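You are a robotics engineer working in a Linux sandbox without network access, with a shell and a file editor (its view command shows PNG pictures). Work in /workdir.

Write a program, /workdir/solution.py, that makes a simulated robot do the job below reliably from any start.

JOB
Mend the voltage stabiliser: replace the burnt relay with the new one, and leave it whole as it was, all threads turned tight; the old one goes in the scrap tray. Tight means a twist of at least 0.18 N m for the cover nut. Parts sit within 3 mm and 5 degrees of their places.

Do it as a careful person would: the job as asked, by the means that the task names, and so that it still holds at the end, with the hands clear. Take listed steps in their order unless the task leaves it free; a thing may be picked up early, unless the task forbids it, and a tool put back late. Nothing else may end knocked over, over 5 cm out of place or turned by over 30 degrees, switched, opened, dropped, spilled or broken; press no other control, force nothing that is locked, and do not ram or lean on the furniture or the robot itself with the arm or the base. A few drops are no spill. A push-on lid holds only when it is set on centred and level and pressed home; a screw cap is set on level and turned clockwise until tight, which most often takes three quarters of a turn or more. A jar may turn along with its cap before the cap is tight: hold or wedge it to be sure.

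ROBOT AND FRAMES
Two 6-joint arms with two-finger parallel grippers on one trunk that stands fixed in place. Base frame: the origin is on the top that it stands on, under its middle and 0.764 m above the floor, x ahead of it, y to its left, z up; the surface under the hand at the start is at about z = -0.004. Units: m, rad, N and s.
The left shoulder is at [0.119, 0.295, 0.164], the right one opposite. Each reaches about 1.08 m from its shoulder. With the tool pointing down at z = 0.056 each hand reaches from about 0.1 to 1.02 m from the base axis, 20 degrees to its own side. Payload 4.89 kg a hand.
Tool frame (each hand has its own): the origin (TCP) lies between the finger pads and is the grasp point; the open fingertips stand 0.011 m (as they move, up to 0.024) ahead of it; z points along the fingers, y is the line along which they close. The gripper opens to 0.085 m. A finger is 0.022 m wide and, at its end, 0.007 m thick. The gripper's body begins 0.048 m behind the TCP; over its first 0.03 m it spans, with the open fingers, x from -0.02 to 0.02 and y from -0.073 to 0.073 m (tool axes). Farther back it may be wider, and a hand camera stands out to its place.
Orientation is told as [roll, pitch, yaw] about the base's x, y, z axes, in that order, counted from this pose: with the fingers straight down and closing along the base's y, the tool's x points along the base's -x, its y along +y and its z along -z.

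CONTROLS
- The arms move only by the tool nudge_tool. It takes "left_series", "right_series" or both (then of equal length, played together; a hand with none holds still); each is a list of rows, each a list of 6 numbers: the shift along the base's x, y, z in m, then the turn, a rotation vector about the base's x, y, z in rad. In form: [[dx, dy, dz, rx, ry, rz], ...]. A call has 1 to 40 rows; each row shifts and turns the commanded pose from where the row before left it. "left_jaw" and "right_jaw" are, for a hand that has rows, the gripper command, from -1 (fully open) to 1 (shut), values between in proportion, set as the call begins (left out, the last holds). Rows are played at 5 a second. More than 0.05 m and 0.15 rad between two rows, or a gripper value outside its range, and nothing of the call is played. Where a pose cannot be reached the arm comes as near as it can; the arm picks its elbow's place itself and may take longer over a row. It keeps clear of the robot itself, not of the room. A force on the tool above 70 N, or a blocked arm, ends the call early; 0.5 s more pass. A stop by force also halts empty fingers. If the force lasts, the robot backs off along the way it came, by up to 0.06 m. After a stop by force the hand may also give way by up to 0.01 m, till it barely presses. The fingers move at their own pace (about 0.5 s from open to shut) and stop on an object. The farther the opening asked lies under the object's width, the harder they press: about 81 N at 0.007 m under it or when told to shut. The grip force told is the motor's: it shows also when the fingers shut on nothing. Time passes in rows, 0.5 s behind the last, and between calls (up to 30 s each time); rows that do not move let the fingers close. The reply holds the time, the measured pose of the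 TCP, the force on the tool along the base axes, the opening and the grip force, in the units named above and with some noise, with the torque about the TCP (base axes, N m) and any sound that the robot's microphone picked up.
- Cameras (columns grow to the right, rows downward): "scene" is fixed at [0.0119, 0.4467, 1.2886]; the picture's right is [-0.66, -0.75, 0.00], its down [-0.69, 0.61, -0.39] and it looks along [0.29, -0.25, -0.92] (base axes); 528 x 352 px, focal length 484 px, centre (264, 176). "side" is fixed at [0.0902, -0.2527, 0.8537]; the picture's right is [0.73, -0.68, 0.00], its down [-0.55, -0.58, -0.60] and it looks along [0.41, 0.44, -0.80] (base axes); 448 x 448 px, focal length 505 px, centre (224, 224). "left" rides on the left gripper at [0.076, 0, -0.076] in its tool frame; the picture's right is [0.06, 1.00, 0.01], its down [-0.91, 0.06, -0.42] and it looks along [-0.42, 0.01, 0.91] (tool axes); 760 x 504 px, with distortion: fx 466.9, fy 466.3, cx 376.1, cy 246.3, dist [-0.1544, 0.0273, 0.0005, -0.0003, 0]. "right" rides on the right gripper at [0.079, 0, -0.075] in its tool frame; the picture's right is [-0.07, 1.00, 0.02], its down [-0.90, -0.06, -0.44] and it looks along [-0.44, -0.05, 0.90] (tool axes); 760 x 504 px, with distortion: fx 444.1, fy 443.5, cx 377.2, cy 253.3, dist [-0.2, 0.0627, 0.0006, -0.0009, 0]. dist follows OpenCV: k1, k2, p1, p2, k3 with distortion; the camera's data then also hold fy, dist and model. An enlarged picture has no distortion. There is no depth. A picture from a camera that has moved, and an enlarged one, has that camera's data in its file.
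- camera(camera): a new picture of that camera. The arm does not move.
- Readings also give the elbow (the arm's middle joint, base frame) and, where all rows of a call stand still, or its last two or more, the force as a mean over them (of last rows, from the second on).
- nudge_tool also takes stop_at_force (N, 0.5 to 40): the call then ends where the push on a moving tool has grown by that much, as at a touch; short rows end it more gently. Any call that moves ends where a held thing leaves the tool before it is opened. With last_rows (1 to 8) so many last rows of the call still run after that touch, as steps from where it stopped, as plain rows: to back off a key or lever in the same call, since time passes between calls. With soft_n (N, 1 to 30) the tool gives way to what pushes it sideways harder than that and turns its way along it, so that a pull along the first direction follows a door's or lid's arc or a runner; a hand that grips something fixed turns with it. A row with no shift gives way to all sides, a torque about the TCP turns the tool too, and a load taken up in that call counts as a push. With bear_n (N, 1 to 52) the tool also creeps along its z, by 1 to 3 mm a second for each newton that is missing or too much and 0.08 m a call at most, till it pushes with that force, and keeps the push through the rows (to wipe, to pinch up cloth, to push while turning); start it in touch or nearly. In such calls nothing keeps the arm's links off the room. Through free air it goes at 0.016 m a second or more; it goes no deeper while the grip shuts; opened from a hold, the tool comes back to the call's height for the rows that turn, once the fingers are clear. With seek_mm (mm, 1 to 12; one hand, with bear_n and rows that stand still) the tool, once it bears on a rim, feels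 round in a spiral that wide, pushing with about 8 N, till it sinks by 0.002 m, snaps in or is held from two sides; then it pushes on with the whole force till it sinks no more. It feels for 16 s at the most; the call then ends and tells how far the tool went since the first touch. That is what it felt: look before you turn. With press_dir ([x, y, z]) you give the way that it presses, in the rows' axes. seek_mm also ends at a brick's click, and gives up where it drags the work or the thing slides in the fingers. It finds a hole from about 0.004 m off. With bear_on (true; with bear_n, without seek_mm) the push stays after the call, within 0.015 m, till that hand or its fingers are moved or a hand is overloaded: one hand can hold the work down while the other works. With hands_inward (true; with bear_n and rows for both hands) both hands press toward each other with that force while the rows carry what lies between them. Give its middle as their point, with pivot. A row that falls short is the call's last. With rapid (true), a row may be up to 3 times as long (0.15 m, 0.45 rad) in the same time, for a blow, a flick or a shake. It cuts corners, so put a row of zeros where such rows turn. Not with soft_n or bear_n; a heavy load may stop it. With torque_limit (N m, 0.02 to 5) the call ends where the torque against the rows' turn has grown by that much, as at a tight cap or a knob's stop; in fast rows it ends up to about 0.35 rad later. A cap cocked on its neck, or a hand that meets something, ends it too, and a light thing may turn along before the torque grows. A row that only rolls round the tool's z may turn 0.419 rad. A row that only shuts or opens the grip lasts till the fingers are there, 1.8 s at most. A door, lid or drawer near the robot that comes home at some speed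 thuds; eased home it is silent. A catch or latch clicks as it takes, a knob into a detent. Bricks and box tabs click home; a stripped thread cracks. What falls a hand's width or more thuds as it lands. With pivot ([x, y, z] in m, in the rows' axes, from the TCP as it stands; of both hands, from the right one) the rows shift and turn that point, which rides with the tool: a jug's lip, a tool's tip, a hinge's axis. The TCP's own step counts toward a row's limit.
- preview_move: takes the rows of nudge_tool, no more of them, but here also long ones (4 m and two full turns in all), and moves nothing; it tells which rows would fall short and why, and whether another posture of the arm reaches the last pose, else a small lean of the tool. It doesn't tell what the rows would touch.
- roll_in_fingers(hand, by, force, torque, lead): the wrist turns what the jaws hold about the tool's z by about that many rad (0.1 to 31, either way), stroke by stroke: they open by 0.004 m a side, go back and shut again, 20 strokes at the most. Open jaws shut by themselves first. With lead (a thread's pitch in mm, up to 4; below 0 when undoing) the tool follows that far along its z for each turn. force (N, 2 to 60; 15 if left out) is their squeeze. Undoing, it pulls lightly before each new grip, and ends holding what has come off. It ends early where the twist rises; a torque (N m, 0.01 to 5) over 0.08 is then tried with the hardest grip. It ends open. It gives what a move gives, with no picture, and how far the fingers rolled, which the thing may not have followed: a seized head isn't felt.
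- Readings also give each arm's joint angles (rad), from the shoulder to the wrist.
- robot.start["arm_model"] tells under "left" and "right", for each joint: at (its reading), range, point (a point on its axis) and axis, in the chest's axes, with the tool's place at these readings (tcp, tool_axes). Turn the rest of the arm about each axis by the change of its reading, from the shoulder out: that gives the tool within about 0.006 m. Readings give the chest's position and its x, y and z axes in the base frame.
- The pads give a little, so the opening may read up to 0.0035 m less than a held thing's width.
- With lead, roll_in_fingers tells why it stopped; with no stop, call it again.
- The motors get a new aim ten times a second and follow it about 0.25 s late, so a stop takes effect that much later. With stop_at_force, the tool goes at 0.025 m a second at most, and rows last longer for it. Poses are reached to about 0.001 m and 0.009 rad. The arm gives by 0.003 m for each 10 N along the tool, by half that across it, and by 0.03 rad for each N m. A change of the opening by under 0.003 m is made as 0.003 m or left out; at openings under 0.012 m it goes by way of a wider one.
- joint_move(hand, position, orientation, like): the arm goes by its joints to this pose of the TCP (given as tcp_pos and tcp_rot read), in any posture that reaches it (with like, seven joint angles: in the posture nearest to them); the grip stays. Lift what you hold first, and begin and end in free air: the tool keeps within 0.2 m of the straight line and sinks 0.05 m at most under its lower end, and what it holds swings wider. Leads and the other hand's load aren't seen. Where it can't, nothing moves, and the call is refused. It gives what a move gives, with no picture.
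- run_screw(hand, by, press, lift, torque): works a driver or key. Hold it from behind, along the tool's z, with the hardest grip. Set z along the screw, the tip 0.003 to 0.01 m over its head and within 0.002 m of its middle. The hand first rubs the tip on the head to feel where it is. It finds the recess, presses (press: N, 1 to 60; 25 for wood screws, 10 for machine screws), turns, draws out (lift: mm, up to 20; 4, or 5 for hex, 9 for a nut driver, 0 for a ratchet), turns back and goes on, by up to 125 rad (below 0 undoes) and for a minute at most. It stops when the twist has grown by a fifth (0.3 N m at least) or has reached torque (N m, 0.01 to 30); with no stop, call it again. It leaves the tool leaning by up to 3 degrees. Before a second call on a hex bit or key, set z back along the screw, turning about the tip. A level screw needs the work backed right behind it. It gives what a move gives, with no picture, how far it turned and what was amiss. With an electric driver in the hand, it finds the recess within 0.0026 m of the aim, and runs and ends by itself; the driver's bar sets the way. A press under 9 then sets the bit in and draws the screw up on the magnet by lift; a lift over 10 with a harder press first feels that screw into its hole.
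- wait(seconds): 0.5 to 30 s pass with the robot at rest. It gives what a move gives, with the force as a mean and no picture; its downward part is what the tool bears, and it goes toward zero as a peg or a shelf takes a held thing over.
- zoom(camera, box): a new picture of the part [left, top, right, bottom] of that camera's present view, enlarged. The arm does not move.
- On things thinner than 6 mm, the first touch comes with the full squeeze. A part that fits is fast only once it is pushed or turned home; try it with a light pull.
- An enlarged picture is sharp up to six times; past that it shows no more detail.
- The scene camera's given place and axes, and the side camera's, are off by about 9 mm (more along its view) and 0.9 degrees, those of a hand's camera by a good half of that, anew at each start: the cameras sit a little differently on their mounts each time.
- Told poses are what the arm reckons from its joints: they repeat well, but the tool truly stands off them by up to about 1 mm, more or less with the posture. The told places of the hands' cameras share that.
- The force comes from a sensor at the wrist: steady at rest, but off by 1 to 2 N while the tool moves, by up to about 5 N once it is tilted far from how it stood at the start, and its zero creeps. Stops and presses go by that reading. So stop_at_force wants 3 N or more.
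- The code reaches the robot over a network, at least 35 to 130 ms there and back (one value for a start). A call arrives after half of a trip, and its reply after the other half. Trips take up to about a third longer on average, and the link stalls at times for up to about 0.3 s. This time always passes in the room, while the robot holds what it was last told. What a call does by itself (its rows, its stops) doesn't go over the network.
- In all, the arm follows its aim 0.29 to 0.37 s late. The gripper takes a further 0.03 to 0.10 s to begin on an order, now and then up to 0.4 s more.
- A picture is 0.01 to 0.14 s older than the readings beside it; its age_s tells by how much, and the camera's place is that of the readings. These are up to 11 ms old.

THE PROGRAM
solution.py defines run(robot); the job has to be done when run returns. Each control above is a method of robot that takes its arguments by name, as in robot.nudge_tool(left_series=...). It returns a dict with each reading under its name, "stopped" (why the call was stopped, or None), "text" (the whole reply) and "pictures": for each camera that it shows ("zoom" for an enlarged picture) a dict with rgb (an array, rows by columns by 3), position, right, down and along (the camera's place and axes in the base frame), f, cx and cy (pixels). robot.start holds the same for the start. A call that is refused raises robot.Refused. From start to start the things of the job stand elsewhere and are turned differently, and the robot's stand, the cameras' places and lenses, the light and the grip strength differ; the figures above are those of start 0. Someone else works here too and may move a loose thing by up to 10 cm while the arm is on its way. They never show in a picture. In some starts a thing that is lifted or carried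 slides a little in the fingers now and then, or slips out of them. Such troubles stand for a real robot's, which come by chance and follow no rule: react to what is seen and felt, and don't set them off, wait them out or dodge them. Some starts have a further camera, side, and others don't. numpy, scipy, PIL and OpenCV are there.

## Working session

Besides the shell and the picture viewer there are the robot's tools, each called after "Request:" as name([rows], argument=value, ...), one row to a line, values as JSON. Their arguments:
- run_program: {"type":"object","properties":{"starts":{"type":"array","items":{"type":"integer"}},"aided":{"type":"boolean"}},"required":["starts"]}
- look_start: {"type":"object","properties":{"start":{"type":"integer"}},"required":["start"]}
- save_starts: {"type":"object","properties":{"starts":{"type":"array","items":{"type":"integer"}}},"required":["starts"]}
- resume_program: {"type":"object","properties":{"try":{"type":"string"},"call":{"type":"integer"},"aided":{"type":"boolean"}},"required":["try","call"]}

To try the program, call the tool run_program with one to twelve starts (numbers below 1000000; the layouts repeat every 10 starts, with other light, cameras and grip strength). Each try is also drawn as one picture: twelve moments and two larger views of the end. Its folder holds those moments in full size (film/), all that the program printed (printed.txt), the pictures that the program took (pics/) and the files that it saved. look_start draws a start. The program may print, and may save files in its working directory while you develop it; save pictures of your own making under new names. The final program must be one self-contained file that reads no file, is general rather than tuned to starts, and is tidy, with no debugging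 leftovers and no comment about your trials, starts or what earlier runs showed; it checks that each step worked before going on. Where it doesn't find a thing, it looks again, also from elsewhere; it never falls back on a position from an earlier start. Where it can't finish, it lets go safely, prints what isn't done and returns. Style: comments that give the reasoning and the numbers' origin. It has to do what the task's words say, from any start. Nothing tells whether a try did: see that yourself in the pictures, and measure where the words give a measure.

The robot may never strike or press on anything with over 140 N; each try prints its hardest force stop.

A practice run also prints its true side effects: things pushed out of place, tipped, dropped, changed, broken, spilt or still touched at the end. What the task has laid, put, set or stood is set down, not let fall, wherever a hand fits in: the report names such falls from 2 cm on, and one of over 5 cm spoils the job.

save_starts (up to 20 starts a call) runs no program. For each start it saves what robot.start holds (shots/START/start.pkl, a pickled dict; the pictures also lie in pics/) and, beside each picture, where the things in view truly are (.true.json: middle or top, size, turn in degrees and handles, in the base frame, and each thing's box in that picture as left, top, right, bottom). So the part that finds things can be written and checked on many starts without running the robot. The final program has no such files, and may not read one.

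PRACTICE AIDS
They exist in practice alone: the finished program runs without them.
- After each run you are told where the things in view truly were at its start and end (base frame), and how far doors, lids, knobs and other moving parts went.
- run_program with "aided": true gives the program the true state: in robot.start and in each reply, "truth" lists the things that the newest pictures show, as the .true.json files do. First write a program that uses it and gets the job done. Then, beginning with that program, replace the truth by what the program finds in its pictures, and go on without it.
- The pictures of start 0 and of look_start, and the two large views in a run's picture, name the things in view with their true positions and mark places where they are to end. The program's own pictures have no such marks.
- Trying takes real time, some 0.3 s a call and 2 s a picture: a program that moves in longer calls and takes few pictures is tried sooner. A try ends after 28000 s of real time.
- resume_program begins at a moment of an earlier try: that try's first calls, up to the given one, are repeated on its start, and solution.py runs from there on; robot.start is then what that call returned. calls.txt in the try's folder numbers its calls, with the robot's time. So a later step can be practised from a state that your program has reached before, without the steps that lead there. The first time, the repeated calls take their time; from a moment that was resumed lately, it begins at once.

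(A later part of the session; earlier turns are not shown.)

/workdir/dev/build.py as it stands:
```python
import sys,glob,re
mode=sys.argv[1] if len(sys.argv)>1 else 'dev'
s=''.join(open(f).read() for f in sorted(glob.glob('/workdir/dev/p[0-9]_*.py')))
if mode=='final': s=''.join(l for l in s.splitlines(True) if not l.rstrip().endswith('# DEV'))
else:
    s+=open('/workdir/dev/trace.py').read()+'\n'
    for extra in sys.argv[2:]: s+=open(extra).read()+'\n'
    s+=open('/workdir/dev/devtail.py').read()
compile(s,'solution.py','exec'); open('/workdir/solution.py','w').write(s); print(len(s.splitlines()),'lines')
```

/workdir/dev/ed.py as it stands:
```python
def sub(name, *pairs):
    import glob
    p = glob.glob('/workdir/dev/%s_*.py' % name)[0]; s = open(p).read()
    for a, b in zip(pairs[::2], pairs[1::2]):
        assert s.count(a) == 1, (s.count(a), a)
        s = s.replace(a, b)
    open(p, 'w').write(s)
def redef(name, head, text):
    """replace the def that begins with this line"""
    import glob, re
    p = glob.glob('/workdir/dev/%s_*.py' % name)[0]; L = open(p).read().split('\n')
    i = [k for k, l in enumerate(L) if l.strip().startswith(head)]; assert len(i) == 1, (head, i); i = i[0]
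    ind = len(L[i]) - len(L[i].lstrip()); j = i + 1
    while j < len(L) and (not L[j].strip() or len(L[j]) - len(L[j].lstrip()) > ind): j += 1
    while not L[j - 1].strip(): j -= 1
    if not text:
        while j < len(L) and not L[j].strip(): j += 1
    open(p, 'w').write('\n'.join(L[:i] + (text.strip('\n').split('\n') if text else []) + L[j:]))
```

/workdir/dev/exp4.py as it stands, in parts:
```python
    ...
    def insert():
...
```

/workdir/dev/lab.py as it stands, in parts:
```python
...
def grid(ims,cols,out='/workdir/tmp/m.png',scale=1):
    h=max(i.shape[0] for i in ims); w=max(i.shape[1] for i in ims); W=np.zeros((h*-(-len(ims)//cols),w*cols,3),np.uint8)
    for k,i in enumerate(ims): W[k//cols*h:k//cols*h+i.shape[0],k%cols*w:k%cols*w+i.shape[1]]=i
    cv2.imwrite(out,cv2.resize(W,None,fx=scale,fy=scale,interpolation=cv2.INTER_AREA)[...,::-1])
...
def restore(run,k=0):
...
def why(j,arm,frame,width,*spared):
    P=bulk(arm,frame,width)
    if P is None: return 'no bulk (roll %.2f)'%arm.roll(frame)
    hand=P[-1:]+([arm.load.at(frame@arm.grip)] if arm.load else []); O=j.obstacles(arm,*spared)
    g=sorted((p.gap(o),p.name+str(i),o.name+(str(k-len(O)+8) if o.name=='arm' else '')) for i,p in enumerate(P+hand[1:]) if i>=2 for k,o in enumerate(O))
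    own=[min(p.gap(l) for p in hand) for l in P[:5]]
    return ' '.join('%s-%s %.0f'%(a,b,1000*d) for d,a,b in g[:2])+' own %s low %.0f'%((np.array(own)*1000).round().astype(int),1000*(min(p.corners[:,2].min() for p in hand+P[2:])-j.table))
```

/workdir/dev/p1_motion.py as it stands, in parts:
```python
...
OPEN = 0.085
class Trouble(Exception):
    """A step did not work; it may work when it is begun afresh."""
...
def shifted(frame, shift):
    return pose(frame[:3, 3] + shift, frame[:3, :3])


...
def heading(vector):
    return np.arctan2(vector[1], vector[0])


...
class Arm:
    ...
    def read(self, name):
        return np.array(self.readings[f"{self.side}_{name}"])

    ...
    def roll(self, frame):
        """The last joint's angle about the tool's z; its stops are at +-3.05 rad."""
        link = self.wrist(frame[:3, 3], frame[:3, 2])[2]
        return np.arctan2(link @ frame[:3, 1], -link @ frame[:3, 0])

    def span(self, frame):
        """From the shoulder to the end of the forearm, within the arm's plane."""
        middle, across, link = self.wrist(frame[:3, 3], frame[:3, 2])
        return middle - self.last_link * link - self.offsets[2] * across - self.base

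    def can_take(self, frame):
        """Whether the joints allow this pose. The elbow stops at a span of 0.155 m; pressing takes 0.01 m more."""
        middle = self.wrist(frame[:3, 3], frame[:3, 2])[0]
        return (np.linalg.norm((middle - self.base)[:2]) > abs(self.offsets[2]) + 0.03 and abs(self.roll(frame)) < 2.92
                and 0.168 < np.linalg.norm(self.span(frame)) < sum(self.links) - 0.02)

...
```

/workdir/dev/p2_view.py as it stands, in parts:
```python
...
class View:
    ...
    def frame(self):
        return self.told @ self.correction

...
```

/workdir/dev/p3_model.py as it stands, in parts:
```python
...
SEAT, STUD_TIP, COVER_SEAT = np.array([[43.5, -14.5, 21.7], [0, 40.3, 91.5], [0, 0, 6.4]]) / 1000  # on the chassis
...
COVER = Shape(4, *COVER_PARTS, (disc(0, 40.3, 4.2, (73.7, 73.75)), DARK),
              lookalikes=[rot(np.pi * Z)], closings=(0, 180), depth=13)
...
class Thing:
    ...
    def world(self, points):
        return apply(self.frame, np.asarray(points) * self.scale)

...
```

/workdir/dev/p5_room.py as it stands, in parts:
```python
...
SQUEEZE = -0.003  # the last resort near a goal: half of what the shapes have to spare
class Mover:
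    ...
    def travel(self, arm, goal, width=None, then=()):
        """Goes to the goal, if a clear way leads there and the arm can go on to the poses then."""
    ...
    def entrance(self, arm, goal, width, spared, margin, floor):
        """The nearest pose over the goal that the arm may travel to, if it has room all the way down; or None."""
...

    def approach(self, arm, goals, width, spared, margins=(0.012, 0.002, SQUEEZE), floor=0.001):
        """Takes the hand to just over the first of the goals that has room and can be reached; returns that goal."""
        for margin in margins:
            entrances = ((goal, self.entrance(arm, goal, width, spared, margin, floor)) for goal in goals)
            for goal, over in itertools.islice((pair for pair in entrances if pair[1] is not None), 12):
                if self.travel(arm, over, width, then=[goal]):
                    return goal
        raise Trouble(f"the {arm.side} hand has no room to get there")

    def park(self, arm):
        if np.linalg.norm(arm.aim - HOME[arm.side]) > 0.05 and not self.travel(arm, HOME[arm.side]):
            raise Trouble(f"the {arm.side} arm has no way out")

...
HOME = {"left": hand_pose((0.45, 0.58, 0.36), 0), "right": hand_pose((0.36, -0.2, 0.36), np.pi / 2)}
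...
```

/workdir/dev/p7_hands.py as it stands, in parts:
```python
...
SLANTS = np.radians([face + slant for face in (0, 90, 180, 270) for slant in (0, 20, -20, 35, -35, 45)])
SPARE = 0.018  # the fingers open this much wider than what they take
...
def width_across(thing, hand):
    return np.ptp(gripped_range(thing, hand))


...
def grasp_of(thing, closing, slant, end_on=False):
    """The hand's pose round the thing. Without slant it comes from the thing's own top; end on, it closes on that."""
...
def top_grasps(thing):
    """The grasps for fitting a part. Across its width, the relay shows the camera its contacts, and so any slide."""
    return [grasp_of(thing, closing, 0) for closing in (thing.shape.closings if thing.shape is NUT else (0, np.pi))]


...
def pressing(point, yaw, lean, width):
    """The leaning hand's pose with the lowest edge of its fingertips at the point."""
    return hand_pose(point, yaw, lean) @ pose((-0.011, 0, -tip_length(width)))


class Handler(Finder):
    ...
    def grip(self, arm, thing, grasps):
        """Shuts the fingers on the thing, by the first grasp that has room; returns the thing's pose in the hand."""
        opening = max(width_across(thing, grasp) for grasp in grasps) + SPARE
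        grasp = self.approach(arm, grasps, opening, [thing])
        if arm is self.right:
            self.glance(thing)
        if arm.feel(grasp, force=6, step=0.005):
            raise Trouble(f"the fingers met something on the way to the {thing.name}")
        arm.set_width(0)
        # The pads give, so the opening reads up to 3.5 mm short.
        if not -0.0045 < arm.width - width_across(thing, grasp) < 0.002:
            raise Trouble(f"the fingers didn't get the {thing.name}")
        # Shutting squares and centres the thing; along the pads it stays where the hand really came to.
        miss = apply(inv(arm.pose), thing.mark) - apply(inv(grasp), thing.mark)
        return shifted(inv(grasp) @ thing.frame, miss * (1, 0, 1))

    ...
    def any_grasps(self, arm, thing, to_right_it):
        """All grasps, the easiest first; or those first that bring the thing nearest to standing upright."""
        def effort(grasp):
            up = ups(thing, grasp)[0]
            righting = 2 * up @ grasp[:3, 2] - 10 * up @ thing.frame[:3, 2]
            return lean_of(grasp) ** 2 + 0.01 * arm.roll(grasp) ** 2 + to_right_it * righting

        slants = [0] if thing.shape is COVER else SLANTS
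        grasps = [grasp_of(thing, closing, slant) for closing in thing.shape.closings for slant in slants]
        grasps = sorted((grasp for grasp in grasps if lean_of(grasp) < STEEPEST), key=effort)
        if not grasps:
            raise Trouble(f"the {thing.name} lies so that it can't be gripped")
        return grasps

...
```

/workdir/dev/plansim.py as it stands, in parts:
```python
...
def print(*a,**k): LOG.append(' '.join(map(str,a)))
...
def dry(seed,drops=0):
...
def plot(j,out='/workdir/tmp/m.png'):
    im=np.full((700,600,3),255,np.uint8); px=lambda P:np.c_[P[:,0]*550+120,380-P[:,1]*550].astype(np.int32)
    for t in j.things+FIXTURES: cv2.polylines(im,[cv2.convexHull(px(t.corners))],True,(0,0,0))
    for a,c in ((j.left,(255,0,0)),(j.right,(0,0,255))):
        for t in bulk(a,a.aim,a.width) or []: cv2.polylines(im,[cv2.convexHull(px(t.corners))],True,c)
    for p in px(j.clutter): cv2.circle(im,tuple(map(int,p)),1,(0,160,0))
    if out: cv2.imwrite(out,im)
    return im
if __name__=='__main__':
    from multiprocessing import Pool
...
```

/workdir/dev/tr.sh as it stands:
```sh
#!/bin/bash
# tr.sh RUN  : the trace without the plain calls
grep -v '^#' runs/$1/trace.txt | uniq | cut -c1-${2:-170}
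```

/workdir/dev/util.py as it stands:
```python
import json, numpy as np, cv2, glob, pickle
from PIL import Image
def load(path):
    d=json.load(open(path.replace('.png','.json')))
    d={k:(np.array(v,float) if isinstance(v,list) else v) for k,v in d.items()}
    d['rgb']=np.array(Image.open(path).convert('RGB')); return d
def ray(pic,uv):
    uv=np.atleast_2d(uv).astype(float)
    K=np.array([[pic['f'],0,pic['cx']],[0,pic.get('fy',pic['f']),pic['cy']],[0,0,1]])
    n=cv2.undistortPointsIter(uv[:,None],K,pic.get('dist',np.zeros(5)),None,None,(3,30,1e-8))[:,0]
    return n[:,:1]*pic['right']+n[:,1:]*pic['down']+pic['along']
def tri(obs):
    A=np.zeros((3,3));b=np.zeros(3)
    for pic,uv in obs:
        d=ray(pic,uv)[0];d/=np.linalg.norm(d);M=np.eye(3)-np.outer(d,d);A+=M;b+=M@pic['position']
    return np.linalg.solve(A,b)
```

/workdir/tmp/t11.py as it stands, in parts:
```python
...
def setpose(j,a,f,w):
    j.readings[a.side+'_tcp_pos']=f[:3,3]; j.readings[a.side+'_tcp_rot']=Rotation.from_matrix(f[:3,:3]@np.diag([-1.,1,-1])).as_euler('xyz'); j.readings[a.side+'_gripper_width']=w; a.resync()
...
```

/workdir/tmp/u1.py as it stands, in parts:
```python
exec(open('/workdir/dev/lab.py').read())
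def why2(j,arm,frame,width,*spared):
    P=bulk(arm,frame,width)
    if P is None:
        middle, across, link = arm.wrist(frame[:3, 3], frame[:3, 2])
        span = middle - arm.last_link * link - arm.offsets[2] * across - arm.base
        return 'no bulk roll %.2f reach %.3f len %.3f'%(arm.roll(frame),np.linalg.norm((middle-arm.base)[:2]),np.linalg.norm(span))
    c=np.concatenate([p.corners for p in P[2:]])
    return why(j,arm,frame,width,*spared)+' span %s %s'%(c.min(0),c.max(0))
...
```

```bash
cd /workdir; cat > tmp/e7.py <<'E'
import sys; sys.path.insert(0,'dev')
from ed import *
sub('p1','and 0.168 < np','and 0.165 < np')
redef('p5','def approach','''
    def approach(self, arm, goals, width, spared, margins=(0.012, 0.002, SQUEEZE), floor=0.001):
        """Takes the hand to just over the first of the goals that has room and can be reached; returns that goal.
        The width of the fingers' opening may be given as a function of the goal."""
        opening = width if callable(width) else lambda _: width
        for margin in margins:
            entrances = ((goal, self.entrance(arm, goal, opening(goal), spared, margin, floor)) for goal in goals)
            for goal, over in itertools.islice((pair for pair in entrances if pair[1] is not None), 12):
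                if self.travel(arm, over, opening(goal), then=[goal]):
                    return goal
        raise Trouble(f"the {arm.side} hand has no room to get there")
''')
sub('p7','''        opening = max(width_across(thing, grasp) for grasp in grasps) + SPARE
        grasp = self.approach(arm, grasps, opening, [thing])
''','''        grasp = self.approach(arm, grasps, lambda grasp: width_across(thing, grasp) + SPARE, [thing])
''','''        slants = [0] if thing.shape is COVER else SLANTS
        grasps = [grasp_of(thing, closing, slant) for closing in thing.shape.closings for slant in slants]
''','''        # What has rolled against a wall leaves room for the fingers only at its ends.
        lines = [(closing, False) for closing in thing.shape.closings] + [(0, True), (np.pi, True)]
        grasps = top_grasps(thing) if thing.shape is COVER else [
            grasp_of(thing, closing, slant, end_on) for closing, end_on in lines for slant in SLANTS]
''')
E
python tmp/e7.py; sed -i "s/    if P is None: return 'no bulk/    if not arm.can_take(frame): return 'no bulk/" dev/lab.py; sed -i 's/    if P is None:/    if not arm.can_take(frame):/' tmp/u1.py; export OMP_NUM_THREADS=1 OPENBLAS_NUM_THREADS=1; python dev/plansim.py "[20,21,31,45,46,48,51,57]" 3;  time python dev/plansim.py "range(60)" 0
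```

```text
21 scrap_old_relay cpu 19 rows 3364 DROP new relay [ 0.36 -0.12  0.03] [ 0.  0. -1.] gap 0.074 DROP burnt relay [0.29 0.45 0.03] [ 0.  0. -1.] gap 0.004 the left hand has no room to get there.    at scrap_old_relay > take > grip > grip > approach
45 put_nut_on cpu 19 rows 3181 DROP nut [0.31 0.26 0.  ] [-1.  0.  0.] gap 0.005 the right hand has no room to get there.    at put_nut_on > stand_aside > take > grip > grip > approach
46 scrap_old_relay cpu 22 rows 3453 DROP new relay [ 0.17 -0.22  0.04] [ 0.  0. -1.] gap 0.093 DROP new relay [ 0.29 -0.21  0.04] [ 0.  0. -1.] gap 0.053 the left hand has no room to get there.    at scrap_old_relay > pull_old_relay > grip > grip > approach
57 put_nut_on cpu 15 rows 3273 DROP nut [0.53 0.08 0.01] [-1.  0.  0.] gap 0.003 the right hand has no room to get there.    at put_nut_on > stand_aside > take > grip > grip > approach
failed 4 of 8 cpu [19.23 22.41 22.98] rows [3227. 3537. 3733.] pics [ 91.5 107.7 114. ]
46 scrap_old_relay cpu 15 rows 2942 the left hand has no room to get there.    at scrap_old_relay > pull_old_relay > grip > grip > approach
failed 1 of 60 cpu [ 8.59 10.42 14.81] rows [2198.5 2298.4 2942. ] pics [57. 57. 81.]
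real	4m28.174s
user	8m46.887s
sys	0m0.192s
```

```bash
cd /workdir; export OMP_NUM_THREADS=1 OPENBLAS_NUM_THREADS=1; cat > tmp/u8.py <<'E'
__name__='x'; exec(open('dev/plansim.py').read()); src=open('tmp/u1.py').read(); exec(src[src.index('def why2'):src.index("if __name__")]); P=builtins.print
ims=[]
r,j=dry(46); self=j
edge, yaw = self.chassis.world((0.079, SEAT[1], 0.0196)), heading(-self.chassis.frame[:, 0])
P(j.chassis.frame[:3,3],np.degrees(heading(j.chassis.frame[:,0])))
for lean in (0.52,0.44,0.6):
    g=pressing(edge,yaw,lean,0.05); setpose(j,j.left,HOME['left'],OPEN); P('R',lean,why2(j,j.right,g,0.05,j.chassis,j.old)[:70]); setpose(j,j.right,g,0.05)
    for sl in (0.33,0.37,0.45):
        P('  L',sl,[why2(j,j.left,shifted(grasp_of(j.old,0,sl),h*Z),0.051,j.old).split('own')[0] for h in (0,0.03,0.06)])
setpose(j,j.left,grasp_of(j.old,0,0.37),0.05); ims.append(plot(j,None))
for s in (45,57):
    r,j=dry(s,3); ims.append(plot(j,None)); G=j.any_grasps(j.right,j.nut,True)
    P(s,sorted({why(j,j.right,g,width_across(j.nut,g)+SPARE,j.nut).split('own')[0] for g in G if j.right.can_take(g)},key=lambda s:-int(s.replace('scrap ','').replace('new ','').split()[1]))[:4])
grid(ims,3,scale=0.7)
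E
python tmp/u8.py
```

```text
[ 0.34 -0.02 -0.01] -67.39593390761668
R 0.52 hand7-leaflet -6 arm6-leaflet 44 own [ 98 238 225 138  51] low 19 span
  L 0.33 ['hand7-hand 0 hand7-chassis 4 ', 'hand7-hand 11 hand7-chassis 12 ', 'hand7-hand 11 hand7-chassis 28 ']
  L 0.37 ['hand7-chassis 2 hand7-hand 5 ', 'hand7-chassis 11 hand7-hand 13 ', 'hand7-hand 12 hand7-chassis 28 ']
  L 0.45 ['hand7-chassis -2 hand7-hand 8 ', 'hand7-chassis 9 hand7-hand 12 ', 'hand7-hand 14 hand7-chassis 27 ']
R 0.44 hand7-leaflet 2 hand7-new relay 52 own [103 249 233 138  54] low 19 sp
  L 0.33 ['hand7-hand -9 hand7-chassis 4 ', 'hand7-hand 3 hand7-chassis 12 ', 'hand7-hand 4 hand7-chassis 28 ']
  L 0.37 ['hand7-hand -5 hand7-chassis 2 ', 'hand7-hand 6 hand7-chassis 11 ', 'hand7-hand 5 hand7-chassis 28 ']
  L 0.45 ['hand7-chassis -2 hand7-hand 3 ', 'hand7-chassis 9 hand7-hand 10 ', 'hand7-hand 7 hand7-chassis 27 ']
R 0.6 hand7-leaflet -13 arm6-leaflet 26 own [ 92 229 217 139  49] low 19 spa
  L 0.33 ['hand7-chassis 4 hand7-hand 9 ', 'hand7-chassis 12 hand7-hand 15 ', 'hand7-hand 19 hand7-chassis 28 ']
  L 0.37 ['hand7-chassis 2 hand7-hand 11 ', 'hand7-chassis 11 hand7-hand 14 ', 'hand7-hand 20 hand7-chassis 28 ']
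  L 0.45 ['hand7-chassis -2 hand7-hand 10 ', 'hand7-chassis 9 hand7-hand 16 ', 'hand7-hand 23 hand7-chassis 27 ']
45 ['hand7-leaflet -7 hand7-cover 4 ', 'hand7-cover -11 hand7-chassis 3 ', 'arm6-leaflet -11 hand7-leaflet -6 ', 'hand7-cover -15 hand7-arm1 -4 ']
57 ['hand7-cover -19 hand7-chassis 2 ', 'hand7-leaflet -23 hand7-cover -8 ', 'hand7-leaflet -26 hand7-cover -19 ', 'hand7-cover -26 hand7-leaflet -22 ']
```

View /workdir/tmp/m.png

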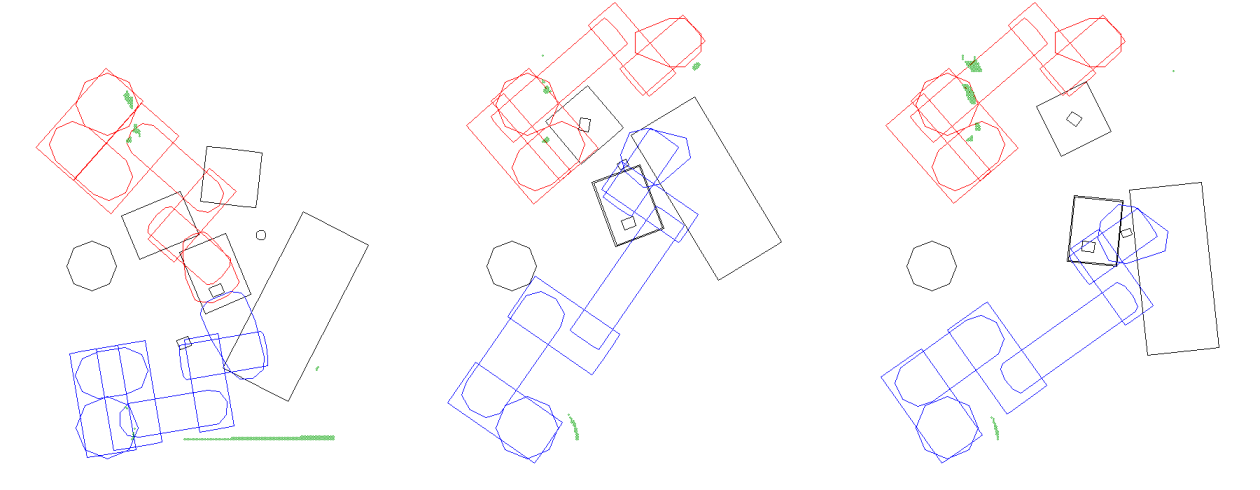

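```bash
cd /workdir; cat > tmp/e8.py <<'E'
import sys; sys.path.insert(0,'dev')
from ed import *
sub('p8','''        edge, yaw = self.chassis.world((0.079, SEAT[1], 0.0196)), heading(-self.chassis.frame[:, 0])
        goals = [pressing(edge, yaw, lean, 0.05) for lean in (0.52, 0.44, 0.6)]
''','''        # Turned away from a near leaflet, the hand moves in a little to keep both fingertips on the plate.
        goals = [pressing(self.chassis.world((0.079 - 0.029 * abs(turn), SEAT[1], 0.0196)),
                          heading(-self.chassis.frame[:, 0]) + turn, 0.52 + 0.3 * abs(turn), 0.05)
                 for turn in (0, 0.1, -0.1, 0.2, -0.2)]
''')
E
python tmp/e8.py; export OMP_NUM_THREADS=1 OPENBLAS_NUM_THREADS=1; python dev/plansim.py "[46,6]" 0; python dev/build.py; (python dev/plansim.py "range(60,260)" 0 > tmp/ps_0.txt 2>&1 &)
```

```text
failed 0 of 2 cpu [12.29 13.64 13.97] rows [2243.5 2243.9 2244. ] pics [57. 57. 57.]
1670 lines
```

Request:
run_program(starts=[20,21,22,23,24,25,26,27,28,29], aided=true)

```text
start 20: the program ran to its end; ended at 1089 s after 553 calls; force stops 0; side effects: none; picture: runs/023_start20/film.png
truly, at the start (base frame, m): stabiliser chassis middle [0.413, 0.147, 0.042], turned -110.0 degrees; stabiliser cover middle [0.412, 0.147, 0.052], turned -110.0 degrees; new relay middle [0.315, -0.081, 0.009], turned -75.0 degrees; cover nut middle [0.451, 0.133, 0.084], turned -110.0 degrees; scrap top [0.364, 0.345, 0.0], turned -91.0 degrees; stabiliser leaflet middle [0.688, 0.032, 0.128], turned -90.0 degrees; scrap tray middle [0.364, 0.345, 0.01], turned -91.0 degrees; white lamp wire middle [0.777, 0.795, 0.206]
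truly, at the end (base frame, m): stabiliser chassis middle [0.41, 0.147, 0.042], turned -113.0 degrees; stabiliser cover middle [0.411, 0.147, 0.052], turned -113.0 degrees; new relay middle [0.38, 0.113, 0.04], turned -114.0 degrees; cover nut middle [0.447, 0.131, 0.084], turned 131.0 degrees; burnt relay middle [0.364, 0.346, 0.021], turned -111.0 degrees; scrap top [0.364, 0.345, 0.0], turned -91.0 degrees; white lamp wire middle [0.777, 0.795, 0.206]; scrap tray middle [0.364, 0.345, 0.01], turned -91.0 degrees
Beginning afresh: the fingers didn't get the new relay. | Beginning afresh: the cover didn't find its place. | Beginning afresh: the cover didn't find its place. | The stabiliser is mended.

start 21: the program ran to its end; ended at 936 s after 488 calls; force stops 0; side effects: none; picture: runs/023_start21/film.png
truly, at the start (base frame, m): stabiliser chassis middle [0.401, 0.114, 0.036], turned -83.0 degrees; stabiliser cover middle [0.401, 0.114, 0.046], turned -83.0 degrees; new relay middle [0.321, -0.072, 0.004], turned -105.0 degrees; cover nut middle [0.441, 0.118, 0.079], turned -109.0 degrees; scrap top [0.28, 0.369, -0.005], turned -70.0 degrees; scrap tray middle [0.28, 0.369, 0.005], turned -70.0 degrees; stabiliser leaflet middle [0.661, 0.241, 0.123], turned -84.0 degrees
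truly, at the end (base frame, m): stabiliser chassis middle [0.402, 0.114, 0.036], turned -86.0 degrees; stabiliser cover middle [0.403, 0.113, 0.046], turned -86.0 degrees; new relay middle [0.391, 0.07, 0.034], turned -84.0 degrees; cover nut middle [0.442, 0.117, 0.078], turned 123.0 degrees; burnt relay middle [0.279, 0.371, 0.016], turned -113.0 degrees; scrap top [0.281, 0.369, -0.005], turned -70.0 degrees; white lamp wire middle [0.73, 0.823, 0.201]
Beginning afresh: the cover slipped out of the fingers. | Beginning afresh: the nut slid in the fingers. | The stabiliser is mended.

start 22: the program ran to its end; ended at 897 s after 446 calls; force stops 0; side effects: none; picture: runs/023_start22/film.png
truly, at the start (base frame, m): stabiliser chassis middle [0.423, 0.108, 0.043], turned -108.0 degrees; stabiliser cover middle [0.423, 0.108, 0.053], turned -108.0 degrees; new relay middle [0.309, -0.086, 0.01], turned -104.0 degrees; cover nut middle [0.463, 0.095, 0.086], turned -108.0 degrees; scrap top [0.373, 0.336, 0.0], turned -85.0 degrees; stabiliser leaflet middle [0.685, -0.006, 0.129], turned -106.0 degrees; scrap tray middle [0.373, 0.336, 0.01], turned -85.0 degrees
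truly, at the end (base frame, m): stabiliser chassis middle [0.423, 0.106, 0.043], turned -111.0 degrees; stabiliser cover middle [0.424, 0.106, 0.053], turned -111.0 degrees; new relay middle [0.393, 0.069, 0.041], turned -109.0 degrees; cover nut middle [0.461, 0.091, 0.086], turned 65.0 degrees; burnt relay middle [0.372, 0.337, 0.022], turned -109.0 degrees; scrap top [0.373, 0.336, 0.0], turned -85.0 degrees; scrap tray middle [0.373, 0.336, 0.01], turned -85.0 degrees
The stabiliser is mended.

start 23: the program ran to its end; ended at 1905 s after 993 calls; force stops 0; side effects: none; picture: runs/023_start23/film.png
truly, at the start (base frame, m): stabiliser chassis middle [0.35, 0.203, 0.041], turned -79.0 degrees; stabiliser cover middle [0.35, 0.203, 0.051], turned -79.0 degrees; new relay middle [0.297, -0.048, 0.01], turned -88.0 degrees; cover nut middle [0.389, 0.21, 0.083], turned -79.0 degrees; scrap top [0.208, 0.375, 0.001], turned -76.0 degrees; white lamp wire middle [0.64, 0.889, 0.207]
truly, at the end (base frame, m): stabiliser chassis middle [0.352, 0.207, 0.041], turned -79.0 degrees; stabiliser cover middle [0.353, 0.207, 0.051], turned -79.0 degrees; new relay middle [0.347, 0.162, 0.04], turned -78.0 degrees; cover nut middle [0.391, 0.215, 0.083], turned -179.0 degrees; scrap top [0.208, 0.375, 0.001], turned -76.0 degrees; white lamp wire middle [0.64, 0.889, 0.207]; old tape strip middle [0.277, -0.363, -0.001]
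Beginning afresh: there was nothing where a touch was due. | Beginning afresh: the cover slipped out of the fingers. | Beginning afresh: the cover slipped out of the fingers. | Beginning afresh: the left hand fell short of its goal. | Beginning afresh: the left hand fell short of its goal. | Not done: screw the nut tight.

start 24: the program ran to its end; ended at 864 s after 427 calls; force stops 0; side effects: none; picture: runs/023_start24/film.png
truly, at the start (base frame, m): stabiliser chassis middle [0.322, 0.217, 0.045], turned -115.0 degrees; stabiliser cover middle [0.322, 0.217, 0.055], turned -115.0 degrees; new relay middle [0.281, -0.044, 0.011], turned -95.0 degrees; cover nut middle [0.36, 0.199, 0.088], turned -115.0 degrees; scrap top [0.202, 0.388, 0.001], turned -91.0 degrees; white lamp wire middle [0.659, 0.898, 0.207]; scrap tray middle [0.202, 0.388, 0.013], turned -91.0 degrees; stabiliser leaflet middle [0.642, 0.111, 0.13], turned -64.0 degrees; taped tail of the lead middle [0.462, 0.947, 0.0]
truly, at the end (base frame, m): stabiliser chassis middle [0.323, 0.209, 0.045], turned -119.0 degrees; stabiliser cover middle [0.323, 0.21, 0.055], turned -119.0 degrees; new relay middle [0.289, 0.177, 0.043], turned 61.0 degrees; cover nut middle [0.36, 0.189, 0.088], turned 72.0 degrees; burnt relay middle [0.198, 0.392, 0.024], turned -175.0 degrees; scrap top [0.202, 0.388, 0.001], turned -91.0 degrees; white lamp wire middle [0.659, 0.898, 0.207]
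The stabiliser is mended.

start 25: the program ran to its end; ended at 1039 s after 557 calls; force stops 0; side effects: none; picture: runs/023_start25/film.png
truly, at the start (base frame, m): stabiliser chassis middle [0.307, 0.16, 0.036], turned -71.0 degrees; stabiliser cover middle [0.307, 0.16, 0.046], turned -71.0 degrees; new relay middle [0.278, -0.096, 0.004], turned -49.0 degrees; cover nut middle [0.345, 0.172, 0.078], turned -154.0 degrees; scrap top [0.213, 0.376, -0.005], turned -70.0 degrees; stabiliser leaflet middle [0.521, 0.196, 0.123], turned -68.0 degrees; white lamp wire middle [0.572, 0.853, 0.201]; scrap tray middle [0.213, 0.376, 0.005], turned -70.0 degrees
truly, at the end (base frame, m): stabiliser chassis middle [0.307, 0.16, 0.036], turned -72.0 degrees; stabiliser cover middle [0.308, 0.16, 0.046], turned -72.0 degrees; new relay middle [0.307, 0.116, 0.034], turned 107.0 degrees; cover nut middle [0.345, 0.173, 0.077], turned 63.0 degrees; scrap top [0.213, 0.376, -0.005], turned -70.0 degrees; white lamp wire middle [0.572, 0.853, 0.201]
Beginning afresh: the nut slipped out of the fingers. | Beginning afresh: the cover slipped out of the fingers. | Beginning afresh: the new relay slipped out of the fingers. | The stabiliser is mended.

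start 26: the program ran to its end; ended at 1436 s after 722 calls; force stops 0; side effects: none; picture: runs/023_start26/film.png
truly, at the start (base frame, m): stabiliser chassis middle [0.313, 0.001, 0.039], turned -64.0 degrees; stabiliser cover middle [0.313, 0.0, 0.049], turned -64.0 degrees; new relay middle [0.187, -0.133, 0.007], turned -95.0 degrees; cover nut middle [0.348, 0.018, 0.08], turned -64.0 degrees; scrap top [0.326, 0.288, -0.002], turned -100.0 degrees; stabiliser leaflet middle [0.531, -0.105, 0.127], turned -106.0 degrees; white lamp wire middle [0.842, 0.597, 0.205]; scrap tray middle [0.326, 0.288, 0.009], turned -100.0 degrees
truly, at the end (base frame, m): stabiliser chassis middle [0.316, -0.005, 0.039], turned -64.0 degrees; stabiliser cover middle [0.317, -0.006, 0.049], turned -64.0 degrees; new relay middle [0.322, -0.05, 0.037], turned -62.0 degrees; cover nut middle [0.351, 0.012, 0.08], turned -76.0 degrees; burnt relay middle [0.327, 0.29, 0.019], turned -92.0 degrees; scrap top [0.326, 0.288, -0.002], turned -100.0 degrees; stabiliser leaflet middle [0.531, -0.105, 0.127], turned -106.0 degrees; white lamp wire middle [0.842, 0.597, 0.205]; taped tail of the lead middle [0.636, 0.735, -0.003]
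Beginning afresh: the new relay slipped out of the fingers. | Beginning afresh: the new relay slipped out of the fingers. | Beginning afresh: the new relay slipped out of the fingers. | Beginning afresh: the new relay slipped out of the fingers. | Beginning afresh: the new relay slipped out of the fingers. | The stabiliser is mended.

start 27: the program ran to its end; ended at 978 s after 520 calls; force stops 0; side effects: none; picture: runs/023_start27/film.png
truly, at the start (base frame, m): stabiliser chassis middle [0.428, 0.08, 0.044], turned -94.0 degrees; stabiliser cover middle [0.428, 0.08, 0.054], turned -94.0 degrees; new relay middle [0.321, -0.063, 0.013], turned -92.0 degrees; cover nut middle [0.467, 0.077, 0.087], turned 11.0 degrees; scrap top [0.373, 0.353, 0.004], turned -70.0 degrees; stabiliser leaflet middle [0.637, -0.025, 0.133], turned -84.0 degrees; scrap tray middle [0.373, 0.353, 0.015], turned -70.0 degrees; white lamp wire middle [0.897, 0.694, 0.21]
truly, at the end (base frame, m): stabiliser chassis middle [0.43, 0.078, 0.044], turned -96.0 degrees; stabiliser cover middle [0.431, 0.077, 0.054], turned -96.0 degrees; new relay middle [0.412, 0.038, 0.043], turned -96.0 degrees; cover nut middle [0.469, 0.074, 0.085], turned 50.0 degrees; burnt relay middle [0.375, 0.355, 0.025], turned -94.0 degrees; scrap top [0.373, 0.353, 0.004], turned -70.0 degrees; scrap tray middle [0.373, 0.353, 0.015], turned -70.0 degrees; stabiliser leaflet middle [0.637, -0.025, 0.133], turned -84.0 degrees
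The stabiliser is mended.

start 28: the program ran to its end; ended at 847 s after 420 calls; force stops 0; side effects: none; picture: runs/023_start28/film.png
truly, at the start (base frame, m): stabiliser chassis middle [0.45, 0.085, 0.044], turned -126.0 degrees; stabiliser cover middle [0.45, 0.085, 0.054], turned -126.0 degrees; new relay middle [0.305, -0.127, 0.012], turned -73.0 degrees; cover nut middle [0.482, 0.062, 0.086], turned 49.0 degrees; scrap top [0.432, 0.3, 0.003], turned -115.0 degrees; stabiliser leaflet middle [0.698, 0.003, 0.131], turned -85.0 degrees; scrap tray middle [0.432, 0.3, 0.014], turned -115.0 degrees
truly, at the end (base frame, m): stabiliser chassis middle [0.442, 0.076, 0.044], turned -128.0 degrees; stabiliser cover middle [0.442, 0.074, 0.054], turned -128.0 degrees; new relay middle [0.404, 0.051, 0.042], turned -129.0 degrees; cover nut middle [0.473, 0.051, 0.085], turned 21.0 degrees; burnt relay middle [0.433, 0.301, 0.024], turned -96.0 degrees; scrap top [0.432, 0.3, 0.003], turned -115.0 degrees
The stabiliser is mended.

start 29: the program ran to its end; ended at 954 s after 501 calls; force stops 0; side effects: none; picture: runs/023_start29/film.png
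truly, at the start (base frame, m): stabiliser chassis middle [0.39, 0.149, 0.039], turned -80.0 degrees; stabiliser cover middle [0.39, 0.149, 0.049], turned -80.0 degrees; new relay middle [0.335, -0.039, 0.005], turned -107.0 degrees; cover nut middle [0.431, 0.156, 0.083], turned 88.0 degrees; scrap top [0.271, 0.387, -0.005], turned -89.0 degrees; stabiliser leaflet middle [0.677, 0.198, 0.124], turned -88.0 degrees; white lamp wire middle [0.775, 0.81, 0.202]
truly, at the end (base frame, m): stabiliser chassis middle [0.389, 0.149, 0.039], turned -81.0 degrees; stabiliser cover middle [0.39, 0.148, 0.049], turned -81.0 degrees; new relay middle [0.381, 0.102, 0.037], turned -80.0 degrees; cover nut middle [0.43, 0.155, 0.082], turned 115.0 degrees; burnt relay middle [0.27, 0.388, 0.018], turned -110.0 degrees; scrap top [0.271, 0.387, -0.005], turned -89.0 degrees; white lamp wire middle [0.775, 0.81, 0.202]; scrap tray middle [0.271, 0.387, 0.006], turned -89.0 degrees
Beginning afresh: the nut slid in the fingers. | The stabiliser is mended.
```

```bash
cd /workdir; cat tmp/ps_0.txt | cut -c1-260; cat > dev/ctx.sh <<'E'
#!/bin/bash
# ctx.sh RUN PATTERN [before] [max]
grep -v "preview" runs/$1/trace.txt | grep -B${3:-6} -A1 -m${4:-1} "$2" | sed "s/nudge //; s/'stop_at_force'/saf/; s/stopped in row/row/; s/, / /g" | cut -c1-${5:-190}
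E
chmod +x dev/ctx.sh; dev/ctx.sh 023_start20 "didn't get" 6; dev/ctx.sh 023_start20 "find its place" 8 2 260; echo; dev/ctx.sh 023_start23 "nothing where" 7; dev/tr.sh 023_start23 | grep -A1 Beginning | grep -v '^--' | uniq -c | tail -24 | cut -c1-150
```

```text
156 scrap_old_relay cpu 12 rows 2482 the right hand has no room to get there.    at scrap_old_relay > pull_old_relay > approach
failed 1 of 200 cpu [ 8.39  9.93 16.58] rows [2216.5 2308.1 2482. ] pics [57. 57. 81.]
#55 t79 r [0.2942 -0.0737 0.0924] [0.0 -0.097 3.082] F [-0.3 0.4 -0.2] T [-0.05 -0.03 0.0] w 0.0513 0.0 {'right_jaw': -0.194}  
#56 t88 r [0.3111 -0.067 0.0821] [-0.125 -0.759 -1.122] F [-1.0 3.6 -2.3] T [-0.62 -0.15 0.01] w 0.0513 0.1   
#57 t90 r [0.3114 -0.0665 0.0819] [-0.009 -0.785 -1.288] F [-0.9 3.9 -2.5] T [-0.67 -0.14 -0.02] w 0.0513 0.0   
   glance new relay 0.56 29 @[315 -82   9] tilt 90 ERR [-0.3 -0.7  0.2] yaw 0.4 truetilt 90
#59 t93 r [0.3113 -0.0666 0.0215] [-0.009 -0.787 -1.288] F [-1.2 3.7 -2.1] T [-0.62 -0.18 0.04] w 0.0513 0.1 {saf: 6}  
#60 t94 r [0.3113 -0.0666 0.0215] [-0.009 -0.787 -1.288] F [-1.3 3.4 -2.2] T [-0.59 -0.19 0.06] w 0.0 51.8 {'right_jaw': 1.0}  
Beginning afresh: the fingers didn't get the new relay.
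      at stand_new_relay_up:1342 > stand_aside:1292 > take:1136 > grip:1130
#380 t709 r [0.4194 -0.1993 0.099] [0.0 0.002 1.211] F [-1.2 -0.6 -0.2] T [-0.05 -0.28 0.01] w 0.0132 65.2 {'right_jaw': 1.0}  
#381 t711 r [0.4188 -0.1996 0.1291] [0.002 0.002 1.211] F [-0.5 -0.5 -5.0] T [0.07 -0.04 -0.01] w 0.0132 64.9   
#383 t715 r [0.4047 0.1516 0.2254] [-0.004 -0.002 1.181] F [-0.4 -0.6 -4.6] T [0.09 -0.02 0.01] w 0.0132 64.8   
   grip cover 0.54 19 moved 0.1 was @[410 149 172] tilt 0 ERR [0.3 0.  0.5] yaw -0.3 truetilt 0
#385 t720 r [0.4049 0.1516 0.1253] [-0.005 -0.002 1.181] F [-0.1 0.0 -4.3] T [0.0 0.02 0.0] w 0.0135 65.2 {saf: 6}  
#386 t723 r [0.4049 0.1523 0.112] [-0.004 -0.005 1.181] F [0.0 -1.4 -2.5] T [0.27 -0.02 -0.01] w 0.0135 64.9 {saf: 4} row 10 (right hand): TOUCH 
#387 t740 r [0.4047 0.1509 0.1112] [-0.007 -0.004 1.179] F [5.4 -0.5 3.9] T [0.2 -0.1 -0.19] w 0.0135 65.7 {'bear_n': 8 'seek_mm': 4} the right tool went since the first touch: [-0.0001 -0.0006 -0.0009] 
#388 t741 r [0.4039 0.1509 0.1111] [-0.005 -0.002 1.18] F [3.3 -0.8 -1.8] T [0.3 -0.32 -0.01] w 0.0135 64.2   
Beginning afresh: the cover didn't find its place.
      at put_cover_on:1483
--
#415 t789 r [0.4164 -0.1795 0.0998] [-0.003 0.0 1.176] F [-1.0 -0.6 0.4] T [-0.05 -0.25 0.0] w 0.0132 64.6 {'right_jaw': 1.0}  
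#416 t790 r [0.4164 -0.18 0.1289] [-0.001 0.002 1.176] F [-0.9 -1.1 -4.7] T [0.16 -0.09 -0.01] w 0.0132 64.6   
#418 t795 r [0.4042 0.1513 0.225] [-0.002 0.002 1.185] F [-0.4 -0.4 -4.1] T [0.06 -0.02 0.0] w 0.0135 64.5   
   grip cover 0.41 9 moved 0.9 was @[410 149 170] tilt 0 ERR [-0.2 -0.1  6.3] yaw -0.1 truetilt 0
#420 t800 r [0.4044 0.1514 0.1253] [-0.002 0.002 1.187] F [-0.3 -0.7 -3.6] T [0.13 -0.02 0.0] w 0.0135 64.5 {saf: 6}  
#421 t802 r [0.4047 0.1511 0.1125] [-0.002 0.0 1.185] F [-1.4 -0.7 -2.9] T [0.12 -0.2 0.0] w 0.0135 64.3 {saf: 4} row 9 (right hand): TOUCH 
#422 t819 r [0.4047 0.1507 0.1113] [0.002 -0.005 1.175] F [1.8 4.4 4.8] T [0.52 -0.33 0.07] w 0.0135 64.7 {'bear_n': 8 'seek_mm': 4} the right tool went since the first touch: [-0.0002 -0.0009 -0.001] 
#423 t821 r [0.4036 0.1494 0.1114] [0.002 -0.009 1.182] F [0.9 3.7 -0.4] T [-0.03 -0.36 -0.12] w 0.0135 64.5   
Beginning afresh: the cover didn't find its place.
      at put_cover_on:1483

#256 t488 l [0.3441 0.1636 0.0843] [0.002 -0.372 -1.377] F [-0.3 0.4 0.9] T [-0.01 -0.01 -0.02] w 0.0319 49.9  heard: pop OTHER [-0.1 -5.8 28.6]
#257 t490 r [0.3568 0.097 0.079] [-0.002 -0.522 1.768] F [0.6 2.5 -1.3] T [-0.22 0.13 0.08] w 0.0505 0.1   
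#258 t492 l [0.3439 0.164 0.1147] [0.0 -0.372 -1.377] F [-0.7 0.8 0.4] T [-0.09 -0.08 0.01] w 0.0319 50.2   
#260 t501 l [0.2114 0.3712 0.0997] [0.056 -0.356 -3.081] F [0.3 0.7 0.6] T [-0.07 0.05 0.01] w 0.0319 50.0   
#261 t502 l [0.2074 0.3768 0.074] [-0.002 -0.37 -2.949] F [0.7 1.1 0.9] T [-0.1 0.08 0.03] w 0.0319 49.6  left hand out of reach approached as far as the arm can: row 2 (row 2: the arm would
#262 t503 l [0.2073 0.3769 0.0724] [-0.002 -0.37 -2.949] F [0.3 0.6 0.5] T [-0.05 0.06 0.02] w 0.0319 50.0 {saf: 6} left hand out of reach approached as far as the arm can: row 1 (row 1: the
#263 t509 l [0.2073 0.3769 0.0725] [-0.002 -0.37 -2.949] F [0.3 0.8 0.5] T [-0.08 0.08 0.03] w 0.0319 49.8 {saf: 4}  
Beginning afresh: there was nothing where a touch was due.
      at scrap_old_relay:1529 > set_down:1174 > lower:220
      1 Beginning afresh: there was nothing where a touch was due.
      1       at scrap_old_relay:1529 > set_down:1174 > lower:220
      1 Beginning afresh: the cover slipped out of the fingers.
      1       at put_cover_on:1479 > fetch:1304 > take:1138 > withdraw:923 > go:206 > play:194
      1 Beginning afresh: the cover slipped out of the fingers.
      1       at put_cover_on:1479 > fetch:1306 > approach:911 > travel:887 > go:206 > play:194
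      1 Beginning afresh: the left hand fell short of its goal.
      1       at put_nut_on:1456 > hold_cover:1351 > approach:911 > travel:889
      1 Beginning afresh: the left hand fell short of its goal.
      1       at put_nut_on:1456 > hold_cover:1351 > approach:911 > travel:889
      1 Beginning afresh: the left hand fell short of its goal.
      1       at put_nut_on:1456 > hold_cover:1351 > approach:911 > travel:889
      1 Beginning afresh: the left hand fell short of its goal.
      1       at put_nut_on:1456 > hold_cover:1351 > approach:911 > travel:889
      1 Beginning afresh: the left hand fell short of its goal.
      1       at put_nut_on:1456 > hold_cover:1351 > approach:911 > travel:889
      1 Beginning afresh: the left hand fell short of its goal.
      1       at put_nut_on:1456 > hold_cover:1351 > approach:911 > travel:889
      1 Beginning afresh: the left hand fell short of its goal.
      1       at put_nut_on:1456 > hold_cover:1351 > approach:911 > travel:889
      1 Beginning afresh: the left hand fell short of its goal.
      1       at put_nut_on:1456 > hold_cover:1351 > approach:911 > travel:889
      1 Beginning afresh: the left hand fell short of its goal.
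      1       at put_nut_on:1456 > hold_cover:1351 > approach:911 > travel:889
```

```bash
cd /workdir; grep "^#26[012] " runs/023_start23/trace.txt | cut -c100-600; grep -B5 -m2 "fell short" runs/023_start23/trace.txt | cut -c1-420; cat > tmp/u7.py <<'E'
__name__='x'; exec(open('tmp/u1.py').read())
for run,ks in (('023_start23',(0,3,4,5)),):
    for k in ks:
        j=restore('runs/'+run,k); print(run,k,why(j,j.left,j.left.pose,j.left.width,j.cover,j.chassis),j.readings['left_joint angles'],'R roll %.2f'%j.right.roll(j.right.pose), np.linalg.norm(j.left.span(j.left.pose)))
E
python tmp/u7.py; grep -l "out of reach" runs/02[23]*/trace.txt; grep -h "preview" runs/02[23]*/trace.txt | grep -v "every row is in reach" | cut -d' ' -f3- | cut -c1-110 | sed 's/[0-9.]\+/N/g' | sort | uniq -c
```

```text
, 0.01] w 0.0319 50.0   
0.03] w 0.0319 49.6  left hand out of reach, approached as far as the arm can: row 2 (row 2: the arm would meet the robot's body; short by 0.005 m and 0.0 rad) 
, 0.02] w 0.0319 50.0 {'stop_at_force': 6} left hand out of reach, approached as far as the arm can: row 1 (row 1: the arm would meet the robot's body; short by 0.004 m and 0.0 rad) 
   grip nut 0.58 13 moved -0.1 was @[390 216 123] tilt 0 ERR [-0.7 -0.3 -0.9] yaw 22.9 truetilt 0
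#537 preview every row is in reach
#538 t1002 nudge l [0.4492, 0.5786, 0.3604] [0.0, -0.001, 0.003] F [-0.6, 0.0, -0.3] T [-0.02, -0.09, 0.0] w 0.0447 0.1   
#539 t1003 nudge l [0.4492, 0.5785, 0.3604] [0.0, -0.001, 0.003] F [-0.6, 0.3, -0.3] T [-0.07, -0.09, 0.0] w 0.0 40.5 {'left_jaw': 1.0}  
#540 t1009 nudge l [0.2978, 0.1948, 0.3798] [-0.002, -0.747, 0.408] F [-0.9, -1.2, -1.0] T [0.14, -0.26, 0.09] w 0.0 40.8  left hand out of reach, approached as far as the arm can: row 24 (row 24: the arm would meet the other arm; short by 0.014 m and 0.0 rad) 
Beginning afresh: the left hand fell short of its goal.
--
#580 preview every row is in reach
#581 t1085 nudge r [0.3901, 0.2154, 0.1562] [0.003, 0.0, 2.089] F [0.6, 0.9, -0.3] T [-0.11, 0.11, -0.01] w 0.0241 49.5   
   grip nut 0.50 9 moved 0.1 was @[390 215 138] tilt 0 ERR [ 0.3 -0.1 -0.4] yaw 21.7 truetilt 0
#583 preview every row is in reach
#584 t1091 nudge l [0.2989, 0.1939, 0.3958] [-0.002, -0.749, 0.402] F [-0.4, -1.4, -1.0] T [0.15, -0.23, 0.14] w 0.0 40.0  left hand out of reach, approached as far as the arm can: row 24 (row 24: the arm would meet the other arm; short by 0.015 m and 0.0 rad) 
Beginning afresh: the left hand fell short of its goal.
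023_start23 0 hand7-scrap tray 21 burnt relay8-scrap tray 29 own [ 32  14  31 138  64] low 37 [-0.494, -0.637, 0.0, 2.663, 1.672, 1.679, 2.859] R roll -1.08 0.1958478850984823
023_start23 3 hand7-arm5 -22 hand7-arm6 -17 own [201  89 188 137  57] low 137 [0.822, -0.532, 0.0, 2.11, 1.878, 2.265, 1.121] R roll -1.19 0.40394018681720445
023_start23 4 hand7-arm5 -24 hand7-arm6 -19 own [214 102 196 137  57] low 138 [0.82, -0.532, 0.0, 2.07, 1.848, 2.264, 1.108] R roll -1.19 0.4177374426287288
023_start23 5 hand7-arm5 -23 hand7-arm6 -18 own [203  92 189 137  57] low 138 [0.824, -0.531, 0.0, 2.103, 1.874, 2.269, 1.122] R roll -1.19 0.40631609238949673
runs/022_start4/trace.txt
runs/023_start23/trace.txt
runs/023_start24/trace.txt
      2 left hand would fall short: row N, N, N, N, N, N (row N: the arm would meet the robot's body; short by 
      1 right hand would fall short: row N, N, N, N, N (row N: the arm would meet the robot's body; short by N m a
```

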